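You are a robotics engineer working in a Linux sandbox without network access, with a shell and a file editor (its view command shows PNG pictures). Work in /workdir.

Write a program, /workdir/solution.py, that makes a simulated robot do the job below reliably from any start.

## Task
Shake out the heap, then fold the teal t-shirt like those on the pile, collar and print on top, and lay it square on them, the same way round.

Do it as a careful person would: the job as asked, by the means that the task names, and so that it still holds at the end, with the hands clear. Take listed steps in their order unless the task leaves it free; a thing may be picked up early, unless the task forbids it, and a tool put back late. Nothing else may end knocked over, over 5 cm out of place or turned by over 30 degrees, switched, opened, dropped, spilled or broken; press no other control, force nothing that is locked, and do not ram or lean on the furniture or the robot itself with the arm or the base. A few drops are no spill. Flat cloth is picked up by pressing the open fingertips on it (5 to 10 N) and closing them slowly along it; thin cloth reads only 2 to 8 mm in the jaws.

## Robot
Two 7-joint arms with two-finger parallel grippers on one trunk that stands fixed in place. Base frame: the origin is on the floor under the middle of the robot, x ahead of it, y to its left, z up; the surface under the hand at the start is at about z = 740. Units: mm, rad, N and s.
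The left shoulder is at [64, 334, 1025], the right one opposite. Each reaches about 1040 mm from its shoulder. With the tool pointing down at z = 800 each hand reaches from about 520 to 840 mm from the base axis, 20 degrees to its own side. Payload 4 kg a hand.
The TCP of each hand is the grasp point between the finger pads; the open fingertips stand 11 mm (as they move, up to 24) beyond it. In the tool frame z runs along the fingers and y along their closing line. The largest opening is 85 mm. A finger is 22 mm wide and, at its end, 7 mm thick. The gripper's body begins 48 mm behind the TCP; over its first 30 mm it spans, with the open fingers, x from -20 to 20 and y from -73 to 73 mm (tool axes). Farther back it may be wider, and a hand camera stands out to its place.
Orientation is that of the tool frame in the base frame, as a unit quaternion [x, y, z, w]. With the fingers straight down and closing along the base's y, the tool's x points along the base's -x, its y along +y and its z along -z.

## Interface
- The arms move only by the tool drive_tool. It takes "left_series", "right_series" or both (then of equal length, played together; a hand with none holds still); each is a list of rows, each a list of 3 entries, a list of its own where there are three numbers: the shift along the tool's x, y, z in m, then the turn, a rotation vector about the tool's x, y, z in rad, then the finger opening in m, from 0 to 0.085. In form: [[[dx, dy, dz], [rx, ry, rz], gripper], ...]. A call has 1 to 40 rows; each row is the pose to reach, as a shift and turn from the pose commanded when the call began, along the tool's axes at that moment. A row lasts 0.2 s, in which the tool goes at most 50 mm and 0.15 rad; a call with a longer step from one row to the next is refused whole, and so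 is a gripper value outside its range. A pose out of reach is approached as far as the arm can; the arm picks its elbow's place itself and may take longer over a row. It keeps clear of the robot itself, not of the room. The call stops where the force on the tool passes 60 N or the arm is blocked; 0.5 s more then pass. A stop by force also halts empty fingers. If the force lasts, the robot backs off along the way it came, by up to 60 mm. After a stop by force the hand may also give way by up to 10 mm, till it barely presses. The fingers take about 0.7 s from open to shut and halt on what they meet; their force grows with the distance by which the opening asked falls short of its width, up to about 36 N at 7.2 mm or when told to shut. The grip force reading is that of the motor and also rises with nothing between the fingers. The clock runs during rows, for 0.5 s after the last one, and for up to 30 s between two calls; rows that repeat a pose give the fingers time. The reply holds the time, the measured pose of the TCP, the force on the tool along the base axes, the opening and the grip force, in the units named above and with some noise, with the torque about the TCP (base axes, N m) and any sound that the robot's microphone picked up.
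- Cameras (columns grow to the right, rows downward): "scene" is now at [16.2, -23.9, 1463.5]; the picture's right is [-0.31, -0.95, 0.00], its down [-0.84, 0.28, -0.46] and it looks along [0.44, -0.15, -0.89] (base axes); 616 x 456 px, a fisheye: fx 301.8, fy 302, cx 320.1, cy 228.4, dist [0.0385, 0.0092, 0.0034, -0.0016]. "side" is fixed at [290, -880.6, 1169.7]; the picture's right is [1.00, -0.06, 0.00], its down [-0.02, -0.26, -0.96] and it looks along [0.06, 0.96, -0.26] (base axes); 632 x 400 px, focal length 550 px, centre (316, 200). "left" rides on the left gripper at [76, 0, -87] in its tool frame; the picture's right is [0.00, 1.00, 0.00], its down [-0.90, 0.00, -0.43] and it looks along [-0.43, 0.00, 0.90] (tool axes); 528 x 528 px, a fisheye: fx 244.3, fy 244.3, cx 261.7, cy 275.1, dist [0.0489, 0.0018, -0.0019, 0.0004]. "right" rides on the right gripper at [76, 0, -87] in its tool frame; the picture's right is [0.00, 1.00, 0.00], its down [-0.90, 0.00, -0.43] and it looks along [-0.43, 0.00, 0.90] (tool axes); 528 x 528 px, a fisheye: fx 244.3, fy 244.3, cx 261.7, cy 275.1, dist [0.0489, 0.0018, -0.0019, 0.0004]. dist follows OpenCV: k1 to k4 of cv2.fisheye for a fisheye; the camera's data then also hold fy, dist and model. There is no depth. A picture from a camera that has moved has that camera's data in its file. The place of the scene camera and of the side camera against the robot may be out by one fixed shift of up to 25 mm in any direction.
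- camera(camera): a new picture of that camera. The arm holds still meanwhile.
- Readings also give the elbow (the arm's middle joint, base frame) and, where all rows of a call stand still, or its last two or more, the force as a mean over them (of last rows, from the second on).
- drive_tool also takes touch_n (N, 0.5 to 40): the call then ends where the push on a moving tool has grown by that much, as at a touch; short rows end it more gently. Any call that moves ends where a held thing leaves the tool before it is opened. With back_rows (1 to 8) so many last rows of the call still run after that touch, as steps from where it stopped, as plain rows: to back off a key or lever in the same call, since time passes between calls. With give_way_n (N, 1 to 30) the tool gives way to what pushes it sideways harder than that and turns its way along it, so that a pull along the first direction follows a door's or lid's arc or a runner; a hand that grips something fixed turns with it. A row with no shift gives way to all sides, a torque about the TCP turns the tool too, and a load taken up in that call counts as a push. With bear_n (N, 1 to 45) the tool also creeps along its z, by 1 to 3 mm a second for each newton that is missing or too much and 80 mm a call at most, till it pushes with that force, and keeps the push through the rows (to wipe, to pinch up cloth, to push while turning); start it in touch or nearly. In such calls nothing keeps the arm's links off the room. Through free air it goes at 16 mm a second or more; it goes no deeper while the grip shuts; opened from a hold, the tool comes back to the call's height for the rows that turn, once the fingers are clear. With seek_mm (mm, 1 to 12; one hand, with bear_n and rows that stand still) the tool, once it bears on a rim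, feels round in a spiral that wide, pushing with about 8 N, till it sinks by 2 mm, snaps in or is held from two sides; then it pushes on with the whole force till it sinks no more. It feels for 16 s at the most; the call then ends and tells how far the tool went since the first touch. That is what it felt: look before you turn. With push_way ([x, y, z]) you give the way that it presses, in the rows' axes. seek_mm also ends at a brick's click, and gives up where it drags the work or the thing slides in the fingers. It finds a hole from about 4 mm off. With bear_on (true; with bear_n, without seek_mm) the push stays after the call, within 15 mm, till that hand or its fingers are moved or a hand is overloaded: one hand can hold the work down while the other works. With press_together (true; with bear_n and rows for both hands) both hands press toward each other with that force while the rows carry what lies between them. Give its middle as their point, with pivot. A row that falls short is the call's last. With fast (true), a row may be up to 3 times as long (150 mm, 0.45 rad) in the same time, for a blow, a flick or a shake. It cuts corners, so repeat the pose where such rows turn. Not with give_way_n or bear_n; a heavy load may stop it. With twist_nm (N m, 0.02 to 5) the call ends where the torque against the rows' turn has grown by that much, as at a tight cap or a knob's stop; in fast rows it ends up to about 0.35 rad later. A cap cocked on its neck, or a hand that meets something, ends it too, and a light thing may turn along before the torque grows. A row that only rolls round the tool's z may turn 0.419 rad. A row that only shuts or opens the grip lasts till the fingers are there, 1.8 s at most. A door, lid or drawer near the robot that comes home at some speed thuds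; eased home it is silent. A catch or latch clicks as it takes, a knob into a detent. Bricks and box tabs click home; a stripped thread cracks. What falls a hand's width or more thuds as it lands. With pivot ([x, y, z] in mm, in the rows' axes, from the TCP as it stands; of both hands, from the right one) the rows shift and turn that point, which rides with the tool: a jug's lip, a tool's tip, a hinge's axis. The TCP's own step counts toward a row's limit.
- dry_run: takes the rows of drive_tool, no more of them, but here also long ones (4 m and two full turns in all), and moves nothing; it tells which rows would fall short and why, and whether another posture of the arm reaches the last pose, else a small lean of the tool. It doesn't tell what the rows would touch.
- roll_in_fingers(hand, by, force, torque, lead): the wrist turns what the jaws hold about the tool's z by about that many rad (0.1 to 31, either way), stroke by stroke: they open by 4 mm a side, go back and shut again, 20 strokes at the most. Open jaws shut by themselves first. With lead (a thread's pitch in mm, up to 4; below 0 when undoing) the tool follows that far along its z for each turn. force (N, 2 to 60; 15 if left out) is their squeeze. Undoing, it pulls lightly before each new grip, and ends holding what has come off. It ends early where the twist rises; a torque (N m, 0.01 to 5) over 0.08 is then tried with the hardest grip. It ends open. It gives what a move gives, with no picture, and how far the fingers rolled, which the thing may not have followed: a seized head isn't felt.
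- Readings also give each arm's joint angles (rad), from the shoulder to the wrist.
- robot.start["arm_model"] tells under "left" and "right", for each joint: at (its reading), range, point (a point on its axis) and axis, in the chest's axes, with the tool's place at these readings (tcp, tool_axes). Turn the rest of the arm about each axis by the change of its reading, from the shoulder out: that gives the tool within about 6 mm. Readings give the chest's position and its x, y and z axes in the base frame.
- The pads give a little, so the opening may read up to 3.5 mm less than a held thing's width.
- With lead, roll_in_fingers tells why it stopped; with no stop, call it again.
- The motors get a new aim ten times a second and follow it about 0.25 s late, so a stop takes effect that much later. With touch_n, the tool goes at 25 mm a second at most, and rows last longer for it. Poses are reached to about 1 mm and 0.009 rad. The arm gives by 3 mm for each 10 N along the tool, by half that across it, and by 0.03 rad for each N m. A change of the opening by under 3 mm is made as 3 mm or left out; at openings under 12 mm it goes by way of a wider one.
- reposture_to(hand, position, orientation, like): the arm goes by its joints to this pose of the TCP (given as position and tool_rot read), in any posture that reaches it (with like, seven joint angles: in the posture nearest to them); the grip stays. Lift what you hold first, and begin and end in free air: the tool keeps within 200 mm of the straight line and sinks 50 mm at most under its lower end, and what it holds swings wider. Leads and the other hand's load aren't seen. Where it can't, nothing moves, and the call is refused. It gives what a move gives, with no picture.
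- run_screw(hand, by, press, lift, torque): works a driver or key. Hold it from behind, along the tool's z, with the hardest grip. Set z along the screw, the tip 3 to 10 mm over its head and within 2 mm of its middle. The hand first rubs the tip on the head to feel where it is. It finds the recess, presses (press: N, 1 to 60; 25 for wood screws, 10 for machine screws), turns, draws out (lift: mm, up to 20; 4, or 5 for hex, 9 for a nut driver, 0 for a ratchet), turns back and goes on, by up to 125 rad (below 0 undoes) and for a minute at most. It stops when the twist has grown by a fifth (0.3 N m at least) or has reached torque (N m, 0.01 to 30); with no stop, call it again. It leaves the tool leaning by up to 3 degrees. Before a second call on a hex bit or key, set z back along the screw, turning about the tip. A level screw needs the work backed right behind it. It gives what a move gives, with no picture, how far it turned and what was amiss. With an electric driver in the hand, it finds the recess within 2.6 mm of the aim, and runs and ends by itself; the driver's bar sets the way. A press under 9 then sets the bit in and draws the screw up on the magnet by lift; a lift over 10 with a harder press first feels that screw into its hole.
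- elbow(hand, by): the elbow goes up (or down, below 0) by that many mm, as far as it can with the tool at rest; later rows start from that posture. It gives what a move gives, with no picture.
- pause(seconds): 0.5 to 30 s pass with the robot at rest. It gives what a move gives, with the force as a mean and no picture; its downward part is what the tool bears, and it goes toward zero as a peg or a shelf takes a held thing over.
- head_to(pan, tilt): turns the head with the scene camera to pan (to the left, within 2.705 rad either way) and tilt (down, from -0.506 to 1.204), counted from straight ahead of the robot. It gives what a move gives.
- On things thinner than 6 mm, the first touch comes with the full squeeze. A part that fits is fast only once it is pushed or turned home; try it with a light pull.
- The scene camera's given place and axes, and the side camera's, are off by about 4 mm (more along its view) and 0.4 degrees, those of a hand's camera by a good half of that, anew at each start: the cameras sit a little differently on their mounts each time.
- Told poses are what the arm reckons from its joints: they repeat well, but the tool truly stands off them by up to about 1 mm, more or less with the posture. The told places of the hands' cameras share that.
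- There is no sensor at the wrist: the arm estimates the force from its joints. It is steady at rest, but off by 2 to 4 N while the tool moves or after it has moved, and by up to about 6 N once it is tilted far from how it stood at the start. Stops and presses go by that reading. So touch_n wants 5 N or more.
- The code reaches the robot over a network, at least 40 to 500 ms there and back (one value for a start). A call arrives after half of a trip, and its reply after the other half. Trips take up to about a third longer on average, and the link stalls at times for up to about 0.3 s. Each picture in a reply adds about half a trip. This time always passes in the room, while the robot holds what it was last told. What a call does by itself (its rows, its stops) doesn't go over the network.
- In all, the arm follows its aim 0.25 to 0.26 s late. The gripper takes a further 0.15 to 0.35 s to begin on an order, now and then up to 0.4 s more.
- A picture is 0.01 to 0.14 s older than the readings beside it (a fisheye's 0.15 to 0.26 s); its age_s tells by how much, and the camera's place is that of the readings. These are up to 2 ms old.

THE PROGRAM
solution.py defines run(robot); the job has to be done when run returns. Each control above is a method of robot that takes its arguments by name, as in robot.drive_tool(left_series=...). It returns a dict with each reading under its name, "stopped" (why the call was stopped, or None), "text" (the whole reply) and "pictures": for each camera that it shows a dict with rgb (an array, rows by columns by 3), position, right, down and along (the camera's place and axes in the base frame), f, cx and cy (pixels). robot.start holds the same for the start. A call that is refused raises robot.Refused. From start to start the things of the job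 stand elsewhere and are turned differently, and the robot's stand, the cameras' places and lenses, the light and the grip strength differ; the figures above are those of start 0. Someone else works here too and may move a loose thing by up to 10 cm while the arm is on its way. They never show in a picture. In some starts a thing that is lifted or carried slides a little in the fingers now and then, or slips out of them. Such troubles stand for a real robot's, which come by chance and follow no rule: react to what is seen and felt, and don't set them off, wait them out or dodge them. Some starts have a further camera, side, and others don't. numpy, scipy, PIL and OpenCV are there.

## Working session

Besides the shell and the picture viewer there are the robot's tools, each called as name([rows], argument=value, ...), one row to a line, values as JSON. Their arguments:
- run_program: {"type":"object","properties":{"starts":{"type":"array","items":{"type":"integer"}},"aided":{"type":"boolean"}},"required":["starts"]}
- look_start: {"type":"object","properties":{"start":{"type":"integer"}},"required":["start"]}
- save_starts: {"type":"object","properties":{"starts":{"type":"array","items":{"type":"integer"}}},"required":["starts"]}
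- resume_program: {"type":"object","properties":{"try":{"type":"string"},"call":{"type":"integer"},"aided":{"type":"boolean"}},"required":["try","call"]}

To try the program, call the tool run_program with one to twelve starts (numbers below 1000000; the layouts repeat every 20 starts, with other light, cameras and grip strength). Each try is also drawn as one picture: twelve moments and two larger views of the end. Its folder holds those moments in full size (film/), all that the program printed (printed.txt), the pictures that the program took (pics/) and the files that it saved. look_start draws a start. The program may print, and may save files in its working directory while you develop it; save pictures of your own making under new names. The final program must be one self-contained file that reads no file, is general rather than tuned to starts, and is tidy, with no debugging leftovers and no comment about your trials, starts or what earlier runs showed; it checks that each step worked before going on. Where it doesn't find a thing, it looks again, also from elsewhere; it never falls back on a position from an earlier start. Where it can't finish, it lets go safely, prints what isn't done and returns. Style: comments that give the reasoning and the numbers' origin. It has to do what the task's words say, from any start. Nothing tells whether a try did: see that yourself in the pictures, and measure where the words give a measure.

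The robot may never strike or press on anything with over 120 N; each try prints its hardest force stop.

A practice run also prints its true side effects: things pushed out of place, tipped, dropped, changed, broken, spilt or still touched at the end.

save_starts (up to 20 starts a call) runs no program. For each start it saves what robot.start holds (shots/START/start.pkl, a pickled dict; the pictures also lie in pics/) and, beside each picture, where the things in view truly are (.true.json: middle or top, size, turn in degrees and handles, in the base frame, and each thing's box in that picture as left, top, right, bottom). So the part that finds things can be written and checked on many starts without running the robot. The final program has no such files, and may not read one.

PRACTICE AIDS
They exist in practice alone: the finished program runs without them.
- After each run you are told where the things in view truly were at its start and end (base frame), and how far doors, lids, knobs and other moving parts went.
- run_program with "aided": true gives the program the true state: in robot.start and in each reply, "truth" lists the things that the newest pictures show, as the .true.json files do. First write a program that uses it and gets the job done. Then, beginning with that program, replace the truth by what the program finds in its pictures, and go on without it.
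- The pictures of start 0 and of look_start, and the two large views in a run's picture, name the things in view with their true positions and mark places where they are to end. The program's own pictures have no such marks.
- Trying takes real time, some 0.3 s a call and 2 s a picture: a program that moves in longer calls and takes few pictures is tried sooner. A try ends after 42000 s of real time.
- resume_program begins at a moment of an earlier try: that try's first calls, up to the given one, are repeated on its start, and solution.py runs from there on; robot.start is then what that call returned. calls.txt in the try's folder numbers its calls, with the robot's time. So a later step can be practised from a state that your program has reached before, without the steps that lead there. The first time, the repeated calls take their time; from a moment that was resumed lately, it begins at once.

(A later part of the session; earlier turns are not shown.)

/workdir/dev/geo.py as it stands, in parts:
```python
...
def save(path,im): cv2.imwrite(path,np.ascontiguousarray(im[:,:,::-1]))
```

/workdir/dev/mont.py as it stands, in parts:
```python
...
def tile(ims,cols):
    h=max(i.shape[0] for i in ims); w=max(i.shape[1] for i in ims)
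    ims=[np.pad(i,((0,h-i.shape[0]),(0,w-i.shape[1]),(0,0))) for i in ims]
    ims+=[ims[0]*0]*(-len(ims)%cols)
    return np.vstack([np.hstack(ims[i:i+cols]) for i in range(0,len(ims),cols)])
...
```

View /workdir/view/a.png

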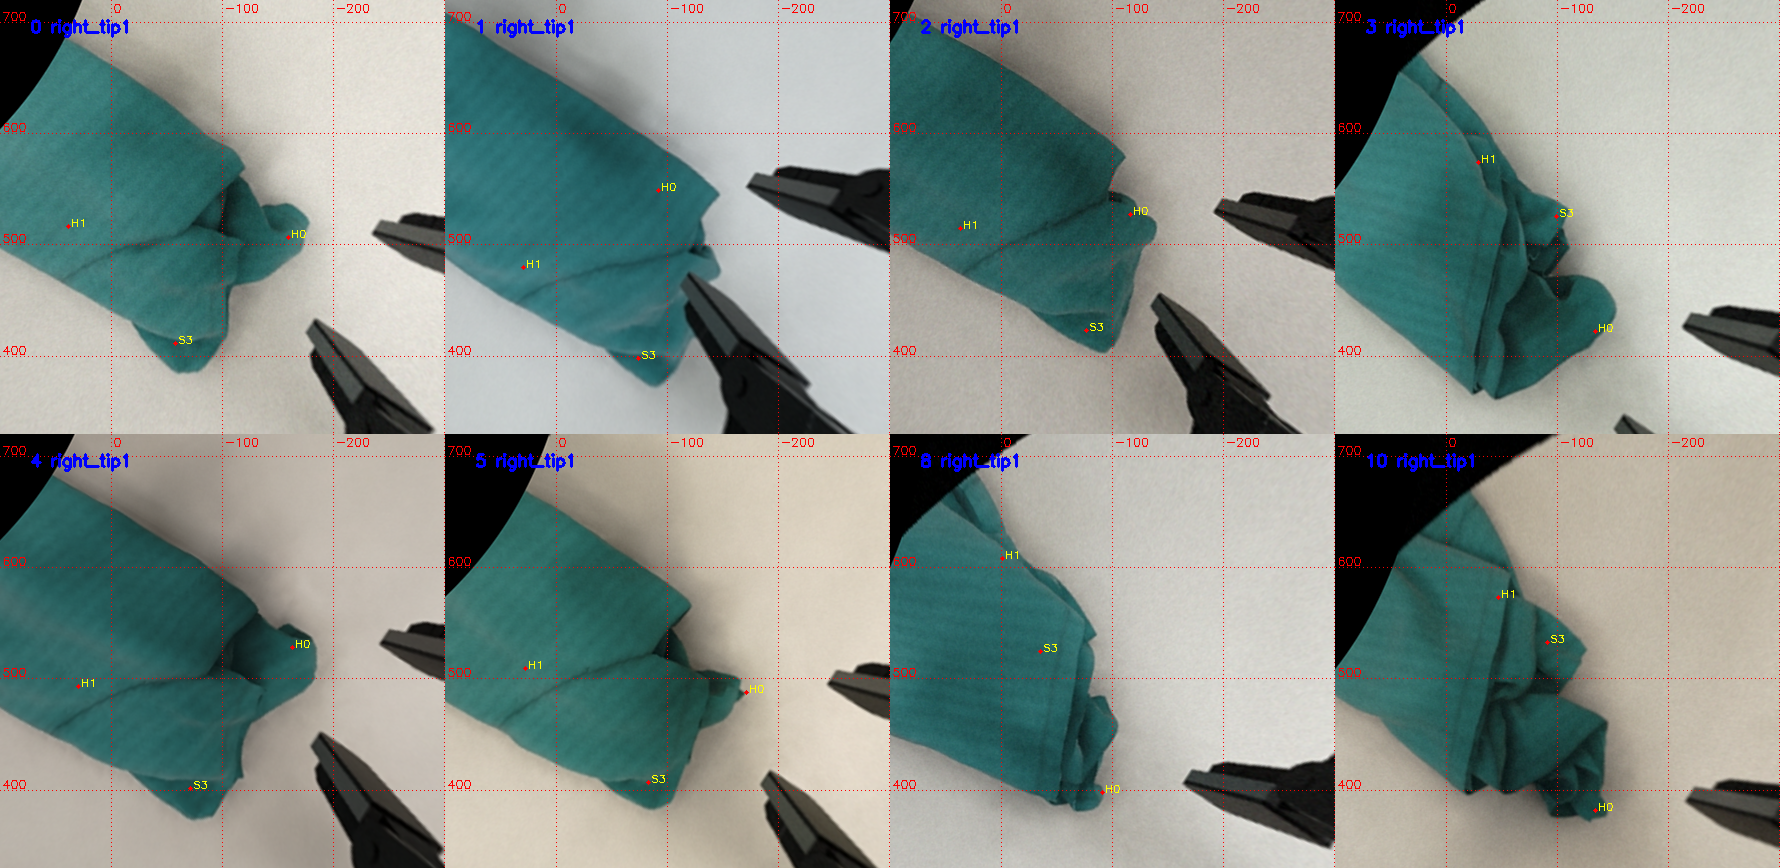

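```bash
cd /workdir/dev; cat > per.py <<'EOF'
import numpy as np, cv2
from geo import project, ray, hit
def tealness(pic):
    rgb=cv2.GaussianBlur(pic['rgb'].astype(np.float32),(0,0),0.7)
    r,g=rgb[...,0],rgb[...,1]
    grey=(r>70)&(g<240)&(np.abs(g-r)<0.2*g)
    r=r*(np.median(g[grey]/r[grey]) if grey.sum()>500 else 1.0)
    return (g-r)/(g+r+16)
EOF
python3 -c "
from per import *
from mont import *
ims=[]
for s in (0,7,9,14,15,16):
    d=pickle.load(open(f'../shots/{s}/start.pkl','rb'))
    for c in ('scene','left','right'):
        t=tealness(d['pictures'][c]); ims.append(cv2.resize(cv2.applyColorMap(np.clip(t*400+40,0,255).astype(np.uint8),cv2.COLORMAP_TURBO)[:,:,::-1],(300,260)))
save('../view/a.png',tile(ims,6))
for s in range(20):
    d=pickle.load(open(f'../shots/{s}/start.pkl','rb')); o=[]
    for c in ('scene','left','right'):
        t=tealness(d['pictures'][c]); m=(t>0.17).astype(np.uint8); m=cv2.morphologyEx(m,cv2.MORPH_OPEN,np.ones((5,5)))
        i=cv2.erode(m,np.ones((5,5)))>0; out=cv2.dilate(m,np.ones((15,15)))==0
        o.append('%.2f %.2f | %.2f'%(np.percentile(t[i],3),np.median(t[i]),np.percentile(t[out],99.9)))
    print(s,'    '.join(o),d['pictures']['left']['f'],d['pictures']['scene']['f'])
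"
```

```text
0 0.25 0.33 | 0.04    0.20 0.33 | 0.04    0.25 0.34 | 0.08 244.3 301.8
1 0.26 0.36 | 0.03    0.23 0.33 | 0.05    0.30 0.38 | 0.04 244.3 301.8
2 0.25 0.34 | 0.02    0.21 0.31 | 0.04    0.28 0.36 | 0.09 244.3 301.8
3 0.26 0.34 | 0.03    0.21 0.35 | 0.04    0.28 0.37 | 0.08 244.3 301.8
4 0.23 0.34 | 0.02    0.22 0.32 | 0.05    0.27 0.38 | 0.04 244.3 301.8
5 0.27 0.38 | 0.03    0.21 0.32 | 0.04    0.29 0.38 | 0.05 244.3 301.8
6 0.26 0.37 | 0.03    0.21 0.33 | 0.04    0.29 0.40 | 0.06 244.3 301.8
7 0.25 0.38 | 0.03    0.23 0.35 | 0.04    0.31 0.46 | 0.11 244.3 301.8
8 0.28 0.36 | 0.04    0.22 0.30 | 0.05    0.25 0.34 | 0.08 244.3 301.8
9 0.26 0.37 | 0.02    0.23 0.32 | 0.09    0.28 0.38 | 0.04 244.3 301.8
10 0.26 0.37 | 0.04    0.22 0.34 | 0.04    0.28 0.39 | 0.07 244.3 301.8
11 0.26 0.36 | 0.04    0.21 0.33 | 0.04    0.29 0.38 | 0.04 244.3 301.8
12 0.25 0.34 | 0.03    0.21 0.31 | 0.04    0.27 0.35 | 0.07 244.3 301.8
13 0.27 0.37 | 0.03    0.24 0.31 | 0.05    0.28 0.37 | 0.05 244.3 301.8
14 0.26 0.33 | 0.03    0.22 0.31 | 0.04    0.27 0.35 | 0.04 244.3 301.8
15 0.26 0.36 | 0.04    0.21 0.33 | 0.04    0.28 0.36 | 0.08 244.3 301.8
16 0.24 0.37 | 0.03    0.25 0.35 | 0.09    0.29 0.44 | 0.06 244.3 301.8
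17 0.26 0.38 | 0.03    0.22 0.35 | 0.04    0.27 0.38 | 0.08 244.3 301.8
18 0.26 0.37 | 0.03    0.23 0.34 | 0.05    0.29 0.39 | 0.04 244.3 301.8
19 0.25 0.37 | 0.04    0.21 0.32 | 0.03    0.29 0.39 | 0.06 244.3 301.8
```

View /workdir/view/a.png

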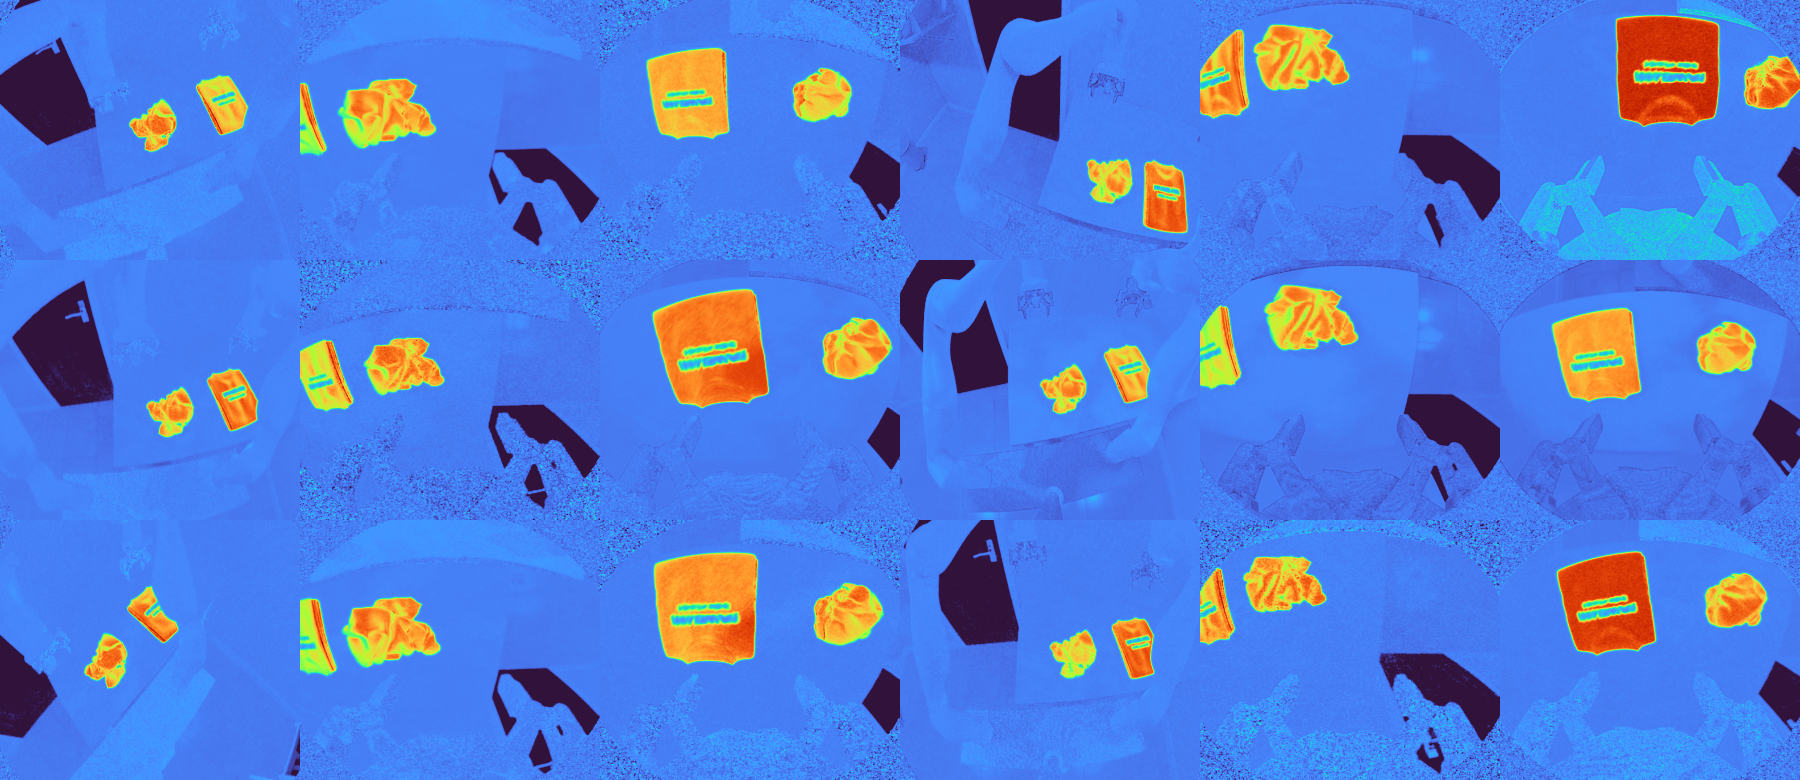

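```bash
cd /workdir; ls; ls dev runs view; cat dev/bot2.py; cat dev/kin.py
```

```text
dev
pics
runs
shots
solution.py
start0
view
dev:
__pycache__
bot.py
bot2.py
geo.py
kin.py
mont.py
orth.py
per.py

runs:
002_start0
003_start1
004_start0
004_start1
004_start2
004_start3
005_start0
005_start1
005_start10
005_start2
005_start3
005_start4
005_start5
005_start8

view:
a.png
b.png
m0.png
m1.png
import numpy as np, time, json, pickle
from scipy.spatial.transform import Rotation as Rot
from kin import Arm, tool, natural, ext, SH, unit
H=('left','right')
def Rof(s): return tool(s[3],s[4],180+s[5])
def wrap(a): return (a+180)%360-180
class Bot:
    """state per hand: [x,y,z,az,el,roll,grip]"""
    def __init__(s,robot,state=None):
        s.r=robot; s.last=robot.start; s.t0=time.time(); s.n=0; s.f=open('log.txt','w'); s.pics=[]; s.truth=None
        s.arm={h:Arm(robot.start,h) for h in H} if 'arm_model' in robot.start else None
        s.st={}; s.cmd={}
        s.note_truth(s.last)
        if state is not None:
            s.st={h:np.array(state[h],float) for h in H}; s.cmd={h:(s.st[h][:3].copy(),Rof(s.st[h])) for h in H}
    def note_truth(s,r):
        for t in r.get('truth',[]) or []:
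            if t['name']=='teal t-shirt': s.truth=t
    def say(s,*a): print(*a,file=s.f,flush=True)
    def meas(s,h): return np.array(s.last[h+'_position'],float),Rot.from_quat(s.last[h+'_tool_rot']).as_matrix()
    def log(s,what):
        L=s.last; s.n+=1; s.note_truth(L)
        s.say(f"#{s.n} [{time.time()-s.t0:5.0f}s, {L['clock']:.1f}] {what}",*[f"| {h[0]} {L[h+'_position']} F{L[h+'_ft_force']} o{L[h+'_opening']}" for h in H],('STOP '+str(L.get('stopped'))) if L.get('stopped') else '')
        s.say('   q',L['left_joint angles'],L['right_joint angles'])
        s.say('   st',json.dumps({h:np.round(v,3).tolist() for h,v in s.st.items()}))
        if s.truth: s.say('   T',s.truth['own_corners'],s.truth['neck'],s.truth['lies_open'],s.truth['top_z'])
    def pose(s,h,p,cam=None,roll=None,g=None,el=None,az=None):
        a,e=natural(h,p); a=a if az is None else az; e=e if el is None else el
        if cam is not None: roll=wrap(a-cam)
        if roll is None: roll=s.st[h][5]
        return np.array([*p,a,e,roll,s.st[h][6] if g is None else g],float)
    def rep(s,h,st,q=(0,0.3,0,1.3,0,1.5,0)):
        st=np.array(st,float); R=Rof(st)
        q,e,_=s.arm[h].ik(st[:3],R,q)
        s.last=s.r.reposture_to(hand=h,position=st[:3].tolist(),orientation=Rot.from_matrix(R).as_quat().tolist(),like=q.tolist())
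        s.st[h]=st; s.cmd[h]=(st[:3].copy(),R); s.log('rep')
    def play(s,paths,what='',**kw):
        n=len(next(iter(paths.values()))); i=0
        while i<n:
            rows={h:[] for h in paths}; j=i
            while j<n and j-i<40:
                new={}
                for h,P in paths.items():
                    p0,R0=s.cmd[h]; new[h]=[(R0.T@(P[j][:3]-p0)/1000).tolist(),Rot.from_matrix(R0.T@Rof(P[j])).as_rotvec().tolist(),float(np.clip(P[j][6],0,85))/1000]
                if j>i and max(np.linalg.norm(r[1]) for r in new.values())>2.7: break
                for h in paths: rows[h].append(new[h])
                j+=1
            s.last=s.r.drive_tool(**{h+'_series':r for h,r in rows.items()},**kw); short=False
            for h,P in paths.items():
                s.st[h]=np.array(P[j-1],float); s.cmd[h]=(s.st[h][:3].copy(),Rof(s.st[h])); mp,mR=s.meas(h)
                if s.last.get('stopped') or kw.get('bear_n') or np.linalg.norm(mp-s.cmd[h][0])>15:
                    k=min(range(i,j),key=lambda k:np.linalg.norm(P[k][:3]-mp))
                    s.st[h]=np.array(P[k],float); s.st[h][:3]=mp; s.cmd[h]=(mp,mR); short=True
            s.log(what+(' SHORT '+s.last['text'][:300].split('clock')[0].replace('\n',' ') if short else '')+f' ({j-i} rows)')
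            i=j
            if s.last.get('stopped'): break
        return s.last
    def path(s,way,step=45,astep=0.13,hold=0):
        out={h:[] for h in way}; cur={h:s.st[h] for h in way}
        for i in range(len(next(iter(way.values())))):
            n=1
            for h in way:
                a,b=cur[h],way[h][i]; ts=np.linspace(0,1,9); Rs=[Rof(a+(b-a)*t) for t in ts]
                ang=8*max(np.linalg.norm(Rot.from_matrix(Rs[k].T@Rs[k+1]).as_rotvec()) for k in range(8))
                n=max(n,int(np.ceil(np.linalg.norm(b[:3]-a[:3])/step)),int(np.ceil(ang/astep)))
            for h in way:
                a,b=cur[h],way[h][i]
                for k in range(1,n+1):
                    r=a+(b-a)*k/n; r[6]=b[6]; out[h].append(r)
                cur[h]=b
        for h in way: out[h]+=[out[h][-1]]*hold
        return out
    def go(s,left=None,right=None,step=45,astep=0.13,hold=0,what='go',**kw):
        way={h:(w if isinstance(w,list) else [w]) for h,w in(('left',left),('right',right)) if w is not None}
        if step>50: kw['fast']=True; astep=max(astep,0.3)
        return s.play(s.path(way,step,astep,hold),what,**kw)
    def mod(s,h,**k):
        r=s.st[h].copy()
        for n,v in k.items():
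            if n=='d': r[:3]+=v
            elif n=='p': r[:3]=v
            else: r[['x','y','z','az','el','roll','g'].index(n)]=v
        return r
    def pic(s,c,tag=''):
        r=s.r.camera(camera=c); s.n+=1; s.note_truth(r); p=r['pictures'][c]
        s.say(f'#{s.n} pic {c} {tag}'); s.pics.append((s.n,c,tag,p,s.truth,{h:s.st[h].copy() for h in s.st}))
        pickle.dump(s.pics[-1],open(f'p{s.n:03d}_{c}_{tag}.pkl','wb'))
        return p
    def head(s,pan,tilt):
        s.last=s.r.head_to(pan=pan,tilt=tilt); s.log('head')
    def pause(s,t):
        s.last=s.r.pause(seconds=t); s.log('pause')
    def pinch(s,hands,nrows=1,dz=0.0,what='close'):
        """hands hover over their places with their opening set"""
        s.go(**{h:s.mod(h,z=740+ext(s.st[h][6])+dz) for h in hands},what='down')
        P={}
        for h in hands:
            g=s.st[h][6]; P[h]=[s.mod(h,g=x,z=740+ext(x)+dz) for x in np.linspace(g,0,nrows+1)[1:]]
        s.play(P,what)
def variant(robot):
    T=[t for t in robot.start['truth'] if t['name'].startswith('folded')][0]['centre'][:2]
    ref=[(406,-610),(416,-560),(414,-598),(421,-587),(435,-561),(406,-501),(408,-532),(395,-496),(432,-518),(430,-562),(420,-571),(439,-627),(419,-476),(420,-507),(441,-590),(403,-558),(428,-560),(412,-510),(410,-636),(420,-560)]
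    return int(np.argmin([np.hypot(T[0]-a,T[1]-b) for a,b in ref]))
import numpy as np, pickle
from scipy.spatial.transform import Rotation as Rot
from bot import frame,down,unit
def rod(a,t):
    K=np.array([[0,-a[2],a[1]],[a[2],0,-a[0]],[-a[1],a[0],0]])
    return np.eye(3)+np.sin(t)*K+(1-np.cos(t))*K@K
class Arm:
    def __init__(s,start,h):
        m=start['arm_model'][h]; c=np.array(start['chest position'])
        s.q0=np.array(m['at']); s.rng=np.array(m['range']); s.pt=np.array(m['point'])+c
        s.ax=np.array([unit(a) for a in m['axis']]); s.tcp=np.array(m['tcp'])+c
        u,_,v=np.linalg.svd(np.array(m['tool_axes']).T); s.R=u@v
    def fk(s,q):
        R=np.eye(3); t=np.zeros(3); P=[];A=[]
        for i in range(7):
            P.append(R@s.pt[i]+t); A.append(R@s.ax[i])
            Ri=rod(s.ax[i],q[i]-s.q0[i]); t=t+R@(s.pt[i]-Ri@s.pt[i]); R=R@Ri
        return R@s.tcp+t,R@s.R,np.array(P),np.array(A)
    def ik(s,p,R,q,it=60,margin=0.05):
        q=np.array(q,float); mid=s.rng.mean(1); half=(s.rng[:,1]-s.rng[:,0])/2
        for k in range(it):
            t,Rt,P,A=s.fk(q)
            e=np.r_[(p-t)/300,Rot.from_matrix(R@Rt.T).as_rotvec()]
            if np.linalg.norm(e)<1e-4 and k>3: break
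            J=np.vstack([np.cross(A,t-P).T/300,A.T])
            Ji=J.T@np.linalg.inv(J@J.T+1e-3*np.eye(6))
            u=(q-mid)/half; g=-0.3*np.sign(u)*np.clip(abs(u)-0.7,0,1)
            dq=Ji@e+(np.eye(7)-Ji@J)@g*(k<it*0.7)
            dq*=min(1,0.3/max(abs(dq).max(),1e-9))
            q=np.clip(q+dq,s.rng[:,0]+margin,s.rng[:,1]-margin)
        t,Rt,P,A=s.fk(q)
        return q,np.linalg.norm(p-t),np.linalg.norm(Rot.from_matrix(R@Rt.T).as_rotvec())
def tool(az,el,roll=0.0):
    """z at azimuth az (deg), el deg below horizontal; roll=0: closing line horizontal, camera on the under/robot side"""
    a,e=np.radians([az,el])
    R=frame([np.cos(a)*np.cos(e),np.sin(a)*np.cos(e),-np.sin(e)],[-np.sin(a),np.cos(a),0])
    return R@rod([0,0,1],np.radians(roll))
if __name__=='__main__':
    np.set_printoptions(precision=2,suppress=True,linewidth=150)
    for s in range(20):
        d=pickle.load(open(f'../shots/{s}/start.pkl','rb'))
        print(s,np.array(d['left_joint angles']),np.array(d['right_joint angles']))
    d=pickle.load(open('../shots/0/start.pkl','rb'))
    L=Arm(d,'left'); print(L.fk([0.927, 0.73, -0.084, 1.1, 0.058, 1.316, 2.142])[:2])
    for h in('left','right'):
        A=Arm(d,h); t,R,P,X=A.fk(np.zeros(7)); print(h,t,R,P,X,sep='\n')
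SH={'left':np.array([60,330,1025.]),'right':np.array([60,-330,1025.])}
def natural(h,p,elmax=90,dmax=690):
    d=np.asarray(p,float)-SH[h]; r=np.hypot(d[0],d[1]); az=np.degrees(np.arctan2(d[1],d[0]))
    best=None
    for el in np.arange(elmax,-46,-1.0):
        e=np.radians(el); w=np.array([r-310*np.cos(e),d[2]+310*np.sin(e)]); L=np.linalg.norm(w)
        if L>dmax or L<260: continue
        fore=np.arctan2(w[1],w[0])-np.arccos((L*L+314.4**2-420.8**2)/(2*L*314.4))
        if fore+e<1.75: return az,el
    return az,-np.degrees(np.arctan2(d[2],r))
def ext(g): return np.interp(g,[0,12,25,40,60,85],[23.7,23.8,23.4,21.7,18.4,10.6])
```

```bash
cd /workdir; cat solution.py; cat dev/geo.py dev/per.py dev/mont.py dev/orth.py
```

```text
import sys; sys.path.insert(0,'/workdir/dev')
from bot2 import *
def ang(u): return np.degrees(np.arctan2(u[1],u[0]))
def run(robot):
    b=Bot(robot); V=variant(robot); b.say('variant',V)
    b.rep('left',[450,150,1100,-25,90,0,85]); b.rep('right',[400,-450,1100,-20,90,0,85])
    b.head(-0.05,0.68)
    C=lambda i: np.array(b.truth['own_corners'][i],float)
    def hover(h,P,u,g=40,z=880):
        st=b.pose(h,[*P,z],cam=ang(u),g=g)
        if abs(st[5])>90: st[5]=wrap(st[5]+180)
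        return st
    S=C(2)[:2]; u=unit(S-np.array(b.truth['centre'][:2]))
    b.go(left=hover('left',S-u*15,u))
    nr=1+V%2
    b.pinch(['left'],nr,dz=1)
    L=lambda p,**k: b.pose('left',p,**k); Rr=lambda p,**k: b.pose('right',p,**k)
    b.go(left=[b.mod('left',z=900),L([420,-100,1300],roll=0),L([380,-220,1600],roll=0)],step=90,what='lift')
    b.pic('scene','hang1')
    b.go(left=[L([400,-190,1480],roll=0),L([560,60,1200],roll=0),L([740,340,1050],roll=0)],step=70,what='lay1')
    b.pic('scene','lay1')
    u=np.array([-0.55,-0.83])
    b.go(right=hover('right',C(0)[:2]-u*15,u,z=900),step=90); b.pic('right','tip1')
    b.pinch(['right'],nr)
    # diagonal
    b.go(left=[b.mod('left',z=1100),L([520,280,1330],roll=90)],right=[b.mod('right',z=860),Rr([520,-380,1330],roll=-90)],step=70,hold=2,what='diag')
    b.pic('scene','diag660')
    b.go(left=b.mod('left',y=320),right=b.mod('right',y=-420),hold=2,what='stretch'); b.pic('scene','diag740')
    b.go(left=[L([380,320,1300]),L([400,320,1200]),L([800,320,950])],right=[Rr([380,-420,1300]),Rr([400,-420,1200]),Rr([800,-420,950])],step=70,what='lay2')
    b.pic('scene','lay2')
    b.go(right=Rr([800,-330,820]),what='lower H'); b.go(right=b.mod('right',g=50),what='open')
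    b.go(right=[b.mod('right',z=950),hover('right',C(3)[:2]+[15,0],[-1,0],z=900)],step=90); b.pic('right','tip2'); b.pic('scene','tip2')
    b.go(right=hover('right',C(3)[:2]+[15,0],[-1,0],z=800))
    b.pinch(['right'],nr)
    b.go(left=[b.mod('left',z=1050),L([520,240,1380],roll=90)],right=[b.mod('right',z=860),Rr([520,-360,1380],roll=-90)],step=70,hold=2,what='sleeves')
    b.pic('scene','ss600')
    w=[640,660,680][V%3]
    b.go(left=b.mod('left',y=-60+w/2),right=b.mod('right',y=-60-w/2),hold=2,what='stretch'); b.pic('scene','ss')
    P={h:[b.mod(h,d=[dx,0,0]) for dx in (60,60,-60,-60,60,60,-60,-60,0,0,0,0)] for h in H}
    b.play(P,'shake',fast=True); b.pic('scene','shaken')
    yl,yr=-60+w/2,-60-w/2
    if (V//2)%2==0: pts=[(800,1380),(900,1300),(880,1200),(600,900),(340,800),(330,770)]
    else: pts=[(300,1380),(250,1300),(270,1200),(560,900),(800,810),(815,775)]
    b.go(left=[L([x,yl,z]) for x,z in pts],right=[Rr([x,yr,z]) for x,z in pts],step=70,what='lay3')
    b.pic('scene','lay3')
    b.go(left=b.mod('left',g=50),right=b.mod('right',g=50),what='open')
    b.go(left=[b.mod('left',d=[0,20,60]),L([450,330,1150],roll=0,g=85)],right=[b.mod('right',d=[0,-20,60]),Rr([450,-450,1150],roll=0,g=85)],step=90,what='away')
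    b.pause(2); b.pic('scene','flat'); b.pause(2)
    b.go(left=L([560,-50,1180],cam=0),what='look'); b.pic('left','flat'); b.pause(2)
import numpy as np, cv2, json, pickle
def load_pic(path):
    p=json.load(open(path.replace('.png','.json')))
    for k in ('position','right','down','along','dist'):
        if k in p: p[k]=np.array(p[k],float)
    p['rgb']=cv2.imread(path)[:,:,::-1].copy()
    return p
def project(p,P):
    P=np.asarray(P,float)
    d=P-p['position']
    x,y,z=d@p['right'],d@p['down'],d@p['along']
    if p.get('model')=='fisheye':
        r=np.hypot(x,y); th=np.arctan2(r,z); k=p['dist']; t2=th*th
        td=th*(1+t2*(k[0]+t2*(k[1]+t2*(k[2]+t2*k[3]))))
        s=td/np.maximum(r,1e-9)
        return np.stack([p['cx']+p['f']*x*s,p['cy']+p.get('fy',p['f'])*y*s],-1)
    z=np.maximum(z,1e-6)
    return np.stack([p['cx']+p['f']*x/z,p['cy']+p['f']*y/z],-1)
def ray(p,uv):
    uv=np.asarray(uv,float)
    a=(uv[...,0]-p['cx'])/p['f']; b=(uv[...,1]-p['cy'])/p.get('fy',p['f'])
    if p.get('model')=='fisheye':
        td=np.hypot(a,b); th=td.copy(); k=p['dist']
        for _ in range(8):
            t2=th*th
            th=td/(1+t2*(k[0]+t2*(k[1]+t2*(k[2]+t2*k[3]))))
        s=np.sin(th)/np.maximum(td,1e-9)
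        x,y,z=a*s,b*s,np.cos(th)
    else:
        n=np.sqrt(a*a+b*b+1); x,y,z=a/n,b/n,1/n
    return x[...,None]*p['right']+y[...,None]*p['down']+z[...,None]*p['along']
def hit(p,uv,z):
    r=ray(p,uv); t=(z-p['position'][2])/r[...,2]
    return p['position']+r*t[...,None]
def ortho(p,z=740,x0=50,x1=1050,y0=-1200,y1=400,res=1.5):
    xs=np.arange(x1,x0,-res); ys=np.arange(y1,y0,-res)
    X,Y=np.meshgrid(xs,ys,indexing='ij')
    uv=project(p,np.stack([X,Y,np.full_like(X,z)],-1)).astype(np.float32)
    return cv2.remap(p['rgb'],uv[...,0],uv[...,1],cv2.INTER_CUBIC)
def grid(im,x0=50,x1=1050,y0=-1200,y1=400,res=1.5,step=100):
    im=im.copy()
    for x in range(int(np.ceil(x0/step))*step,int(x1),step):
        r=int(round((x1-x)/res)); im[r:r+1,::4]=(255,0,0); cv2.putText(im,str(x),(2,r-2),0,0.4,(255,0,0),1)
    for y in range(int(np.ceil(y0/step))*step,int(y1),step):
        c=int(round((y1-y)/res)); im[::4,c:c+1]=(255,0,0); cv2.putText(im,str(y),(c+2,12),0,0.4,(255,0,0),1)
    return im
def save(path,im): cv2.imwrite(path,np.ascontiguousarray(im[:,:,::-1]))
import numpy as np, cv2
from geo import project, ray, hit
def tealness(pic):
    rgb=cv2.GaussianBlur(pic['rgb'].astype(np.float32),(0,0),0.7)
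    r,g=rgb[...,0],rgb[...,1]
    grey=(r>70)&(g<240)&(np.abs(g-r)<0.2*g)
    r=r*(np.median(g[grey]/r[grey]) if grey.sum()>500 else 1.0)
    return (g-r)/(g+r+16)
import sys,glob,pickle,numpy as np,cv2,re
from geo import *
def runs(r): return sorted(glob.glob(f'/workdir/runs/{r}_start*'),key=lambda d:int(re.findall(r'start(\d+)',d)[0]))
def get(d,tag):
    f=sorted(glob.glob(f'{d}/p*_{tag}.pkl')); return [pickle.load(open(x,'rb')) for x in f]
def tile(ims,cols):
    h=max(i.shape[0] for i in ims); w=max(i.shape[1] for i in ims)
    ims=[np.pad(i,((0,h-i.shape[0]),(0,w-i.shape[1]),(0,0))) for i in ims]
    ims+=[ims[0]*0]*(-len(ims)%cols)
    return np.vstack([np.hstack(ims[i:i+cols]) for i in range(0,len(ims),cols)])
def label(im,t):
    im=np.ascontiguousarray(im); cv2.putText(im,t,(3,16),0,0.55,(255,0,0),2); return im
def marks(im,p,T):
    if T:
        for c,n in zip(T['own_corners']+[T['neck']],['H0','H1','S2','S3','N']):
            q=tuple(int(v) for v in project(p,np.array(c))); cv2.circle(im,q,2,(255,0,0),-1); cv2.putText(im,n,(q[0]+3,q[1]),0,0.35,(255,255,0),1)
    return im
if __name__=='__main__':
    r=sys.argv[1]; tags=sys.argv[2].split(','); cols=int(sys.argv[3]); sc=float(sys.argv[4]); sel=sys.argv[5].split(',') if len(sys.argv)>5 else None
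    ims=[]
    for d in runs(r):
        n=re.findall(r'start(\d+)',d)[0]
        if sel and n not in sel: continue
        for t in tags:
            for g in get(d,t)[:1] or [None]:
                if g is None: ims.append(np.zeros((10,10,3),np.uint8)); continue
                im=marks(g[3]['rgb'].copy(),g[3],g[4])
                if g[1]=='scene': im=im[:,100:560]
                ims.append(label(cv2.resize(im,None,fx=sc,fy=sc,interpolation=cv2.INTER_AREA),n+' '+t))
    save('/workdir/view/a.png',tile(ims,cols))
import sys
from mont import *
r=sys.argv[1]; tags=sys.argv[2].split(','); cols=int(sys.argv[3]); res=float(sys.argv[4]); box=[float(v) for v in sys.argv[5].split(',')]; sel=sys.argv[6].split(',') if len(sys.argv)>6 and sys.argv[6] else None
z=float(sys.argv[7]) if len(sys.argv)>7 else 743
kw=dict(x0=box[0],x1=box[1],y0=box[2],y1=box[3],res=res); ims=[]
for d in runs(r):
    n=re.findall(r'start(\d+)',d)[0]
    if sel and n not in sel: continue
    for t in tags:
        for g in get(d,t)[:1] or [None]:
            if g is None: ims.append(np.zeros((10,10,3),np.uint8)); continue
            im=grid(ortho(g[3],z,**kw),**kw)
            if g[4]:
                for c,nm in zip(g[4]['own_corners']+[g[4]['neck']],['H0','H1','S2','S3','N']):
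                    q=(int((box[3]-c[1])/res),int((box[1]-c[0])/res)); cv2.circle(im,q,2,(255,0,0),-1); cv2.putText(im,nm,(q[0]+3,q[1]),0,0.35,(255,255,0),1)
            cv2.putText(im,n+' '+t,(30,32),0,0.55,(0,0,255),2); ims.append(im)
save('/workdir/view/a.png',tile(ims,cols))
```

View /workdir/start0/pics/000_scene.png

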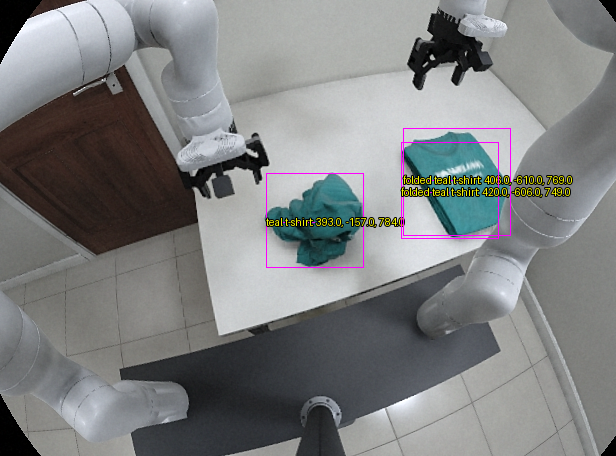

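```bash
cd /workdir/dev; python3 mont.py 005 scene_hang1,scene_diag740,scene_lay2,scene_shaken,scene_flat 5 0.7 0,3,10; ls ../runs/005_start3; python3 -c "
import json;print(json.dumps(json.load(open('/workdir/shots/0/pics/000_scene.true.json')))[:3000])"
```

```text
calls.txt
film
film.png
log.txt
p008_scene_hang1.pkl
p010_scene_lay1.pkl
p012_right_tip1.pkl
p016_scene_diag660.pkl
p018_scene_diag740.pkl
p020_scene_lay2.pkl
p024_right_tip2.pkl
p025_scene_tip2.pkl
p030_scene_ss600.pkl
p032_scene_ss.pkl
p034_scene_shaken.pkl
p036_scene_lay3.pkl
p040_scene_flat.pkl
p043_left_flat.pkl
pics
printed.txt
solution.py
{"time_s": 0.0, "things": [{"name": "teal t-shirt", "centre": [393.0, -157.0, 784.0], "corners": [[284.0, -86.0, 750.0], [330.0, -233.0, 802.0], [484.0, -228.0, 743.0], [459.0, -12.0, 747.0]], "top_z": 884.0, "own_corners": [[487.0, -149.0, 744.0], [383.0, -176.0, 742.0], [474.0, -32.0, 752.0], [462.0, -217.0, 741.0]], "lies_open": 0.12, "neck": [284.0, -126.0, 745.0], "box": [266, 173, 363, 267]}, {"name": "folded teal t-shirt", "centre": [406.0, -610.0, 769.0], "size": [286.0, 372.0, 20.0], "yaw": -89.0, "tilt": 0, "foot_top_z": [760.0, 779.0], "box": [403, 128, 510, 235]}, {"name": "folded teal t-shirt", "centre": [420.0, -606.0, 749.0], "size": [286.0, 372.0, 20.0], "yaw": -90.0, "tilt": 0, "foot_top_z": [736.0, 762.0], "box": [401, 142, 498, 238]}]}
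```

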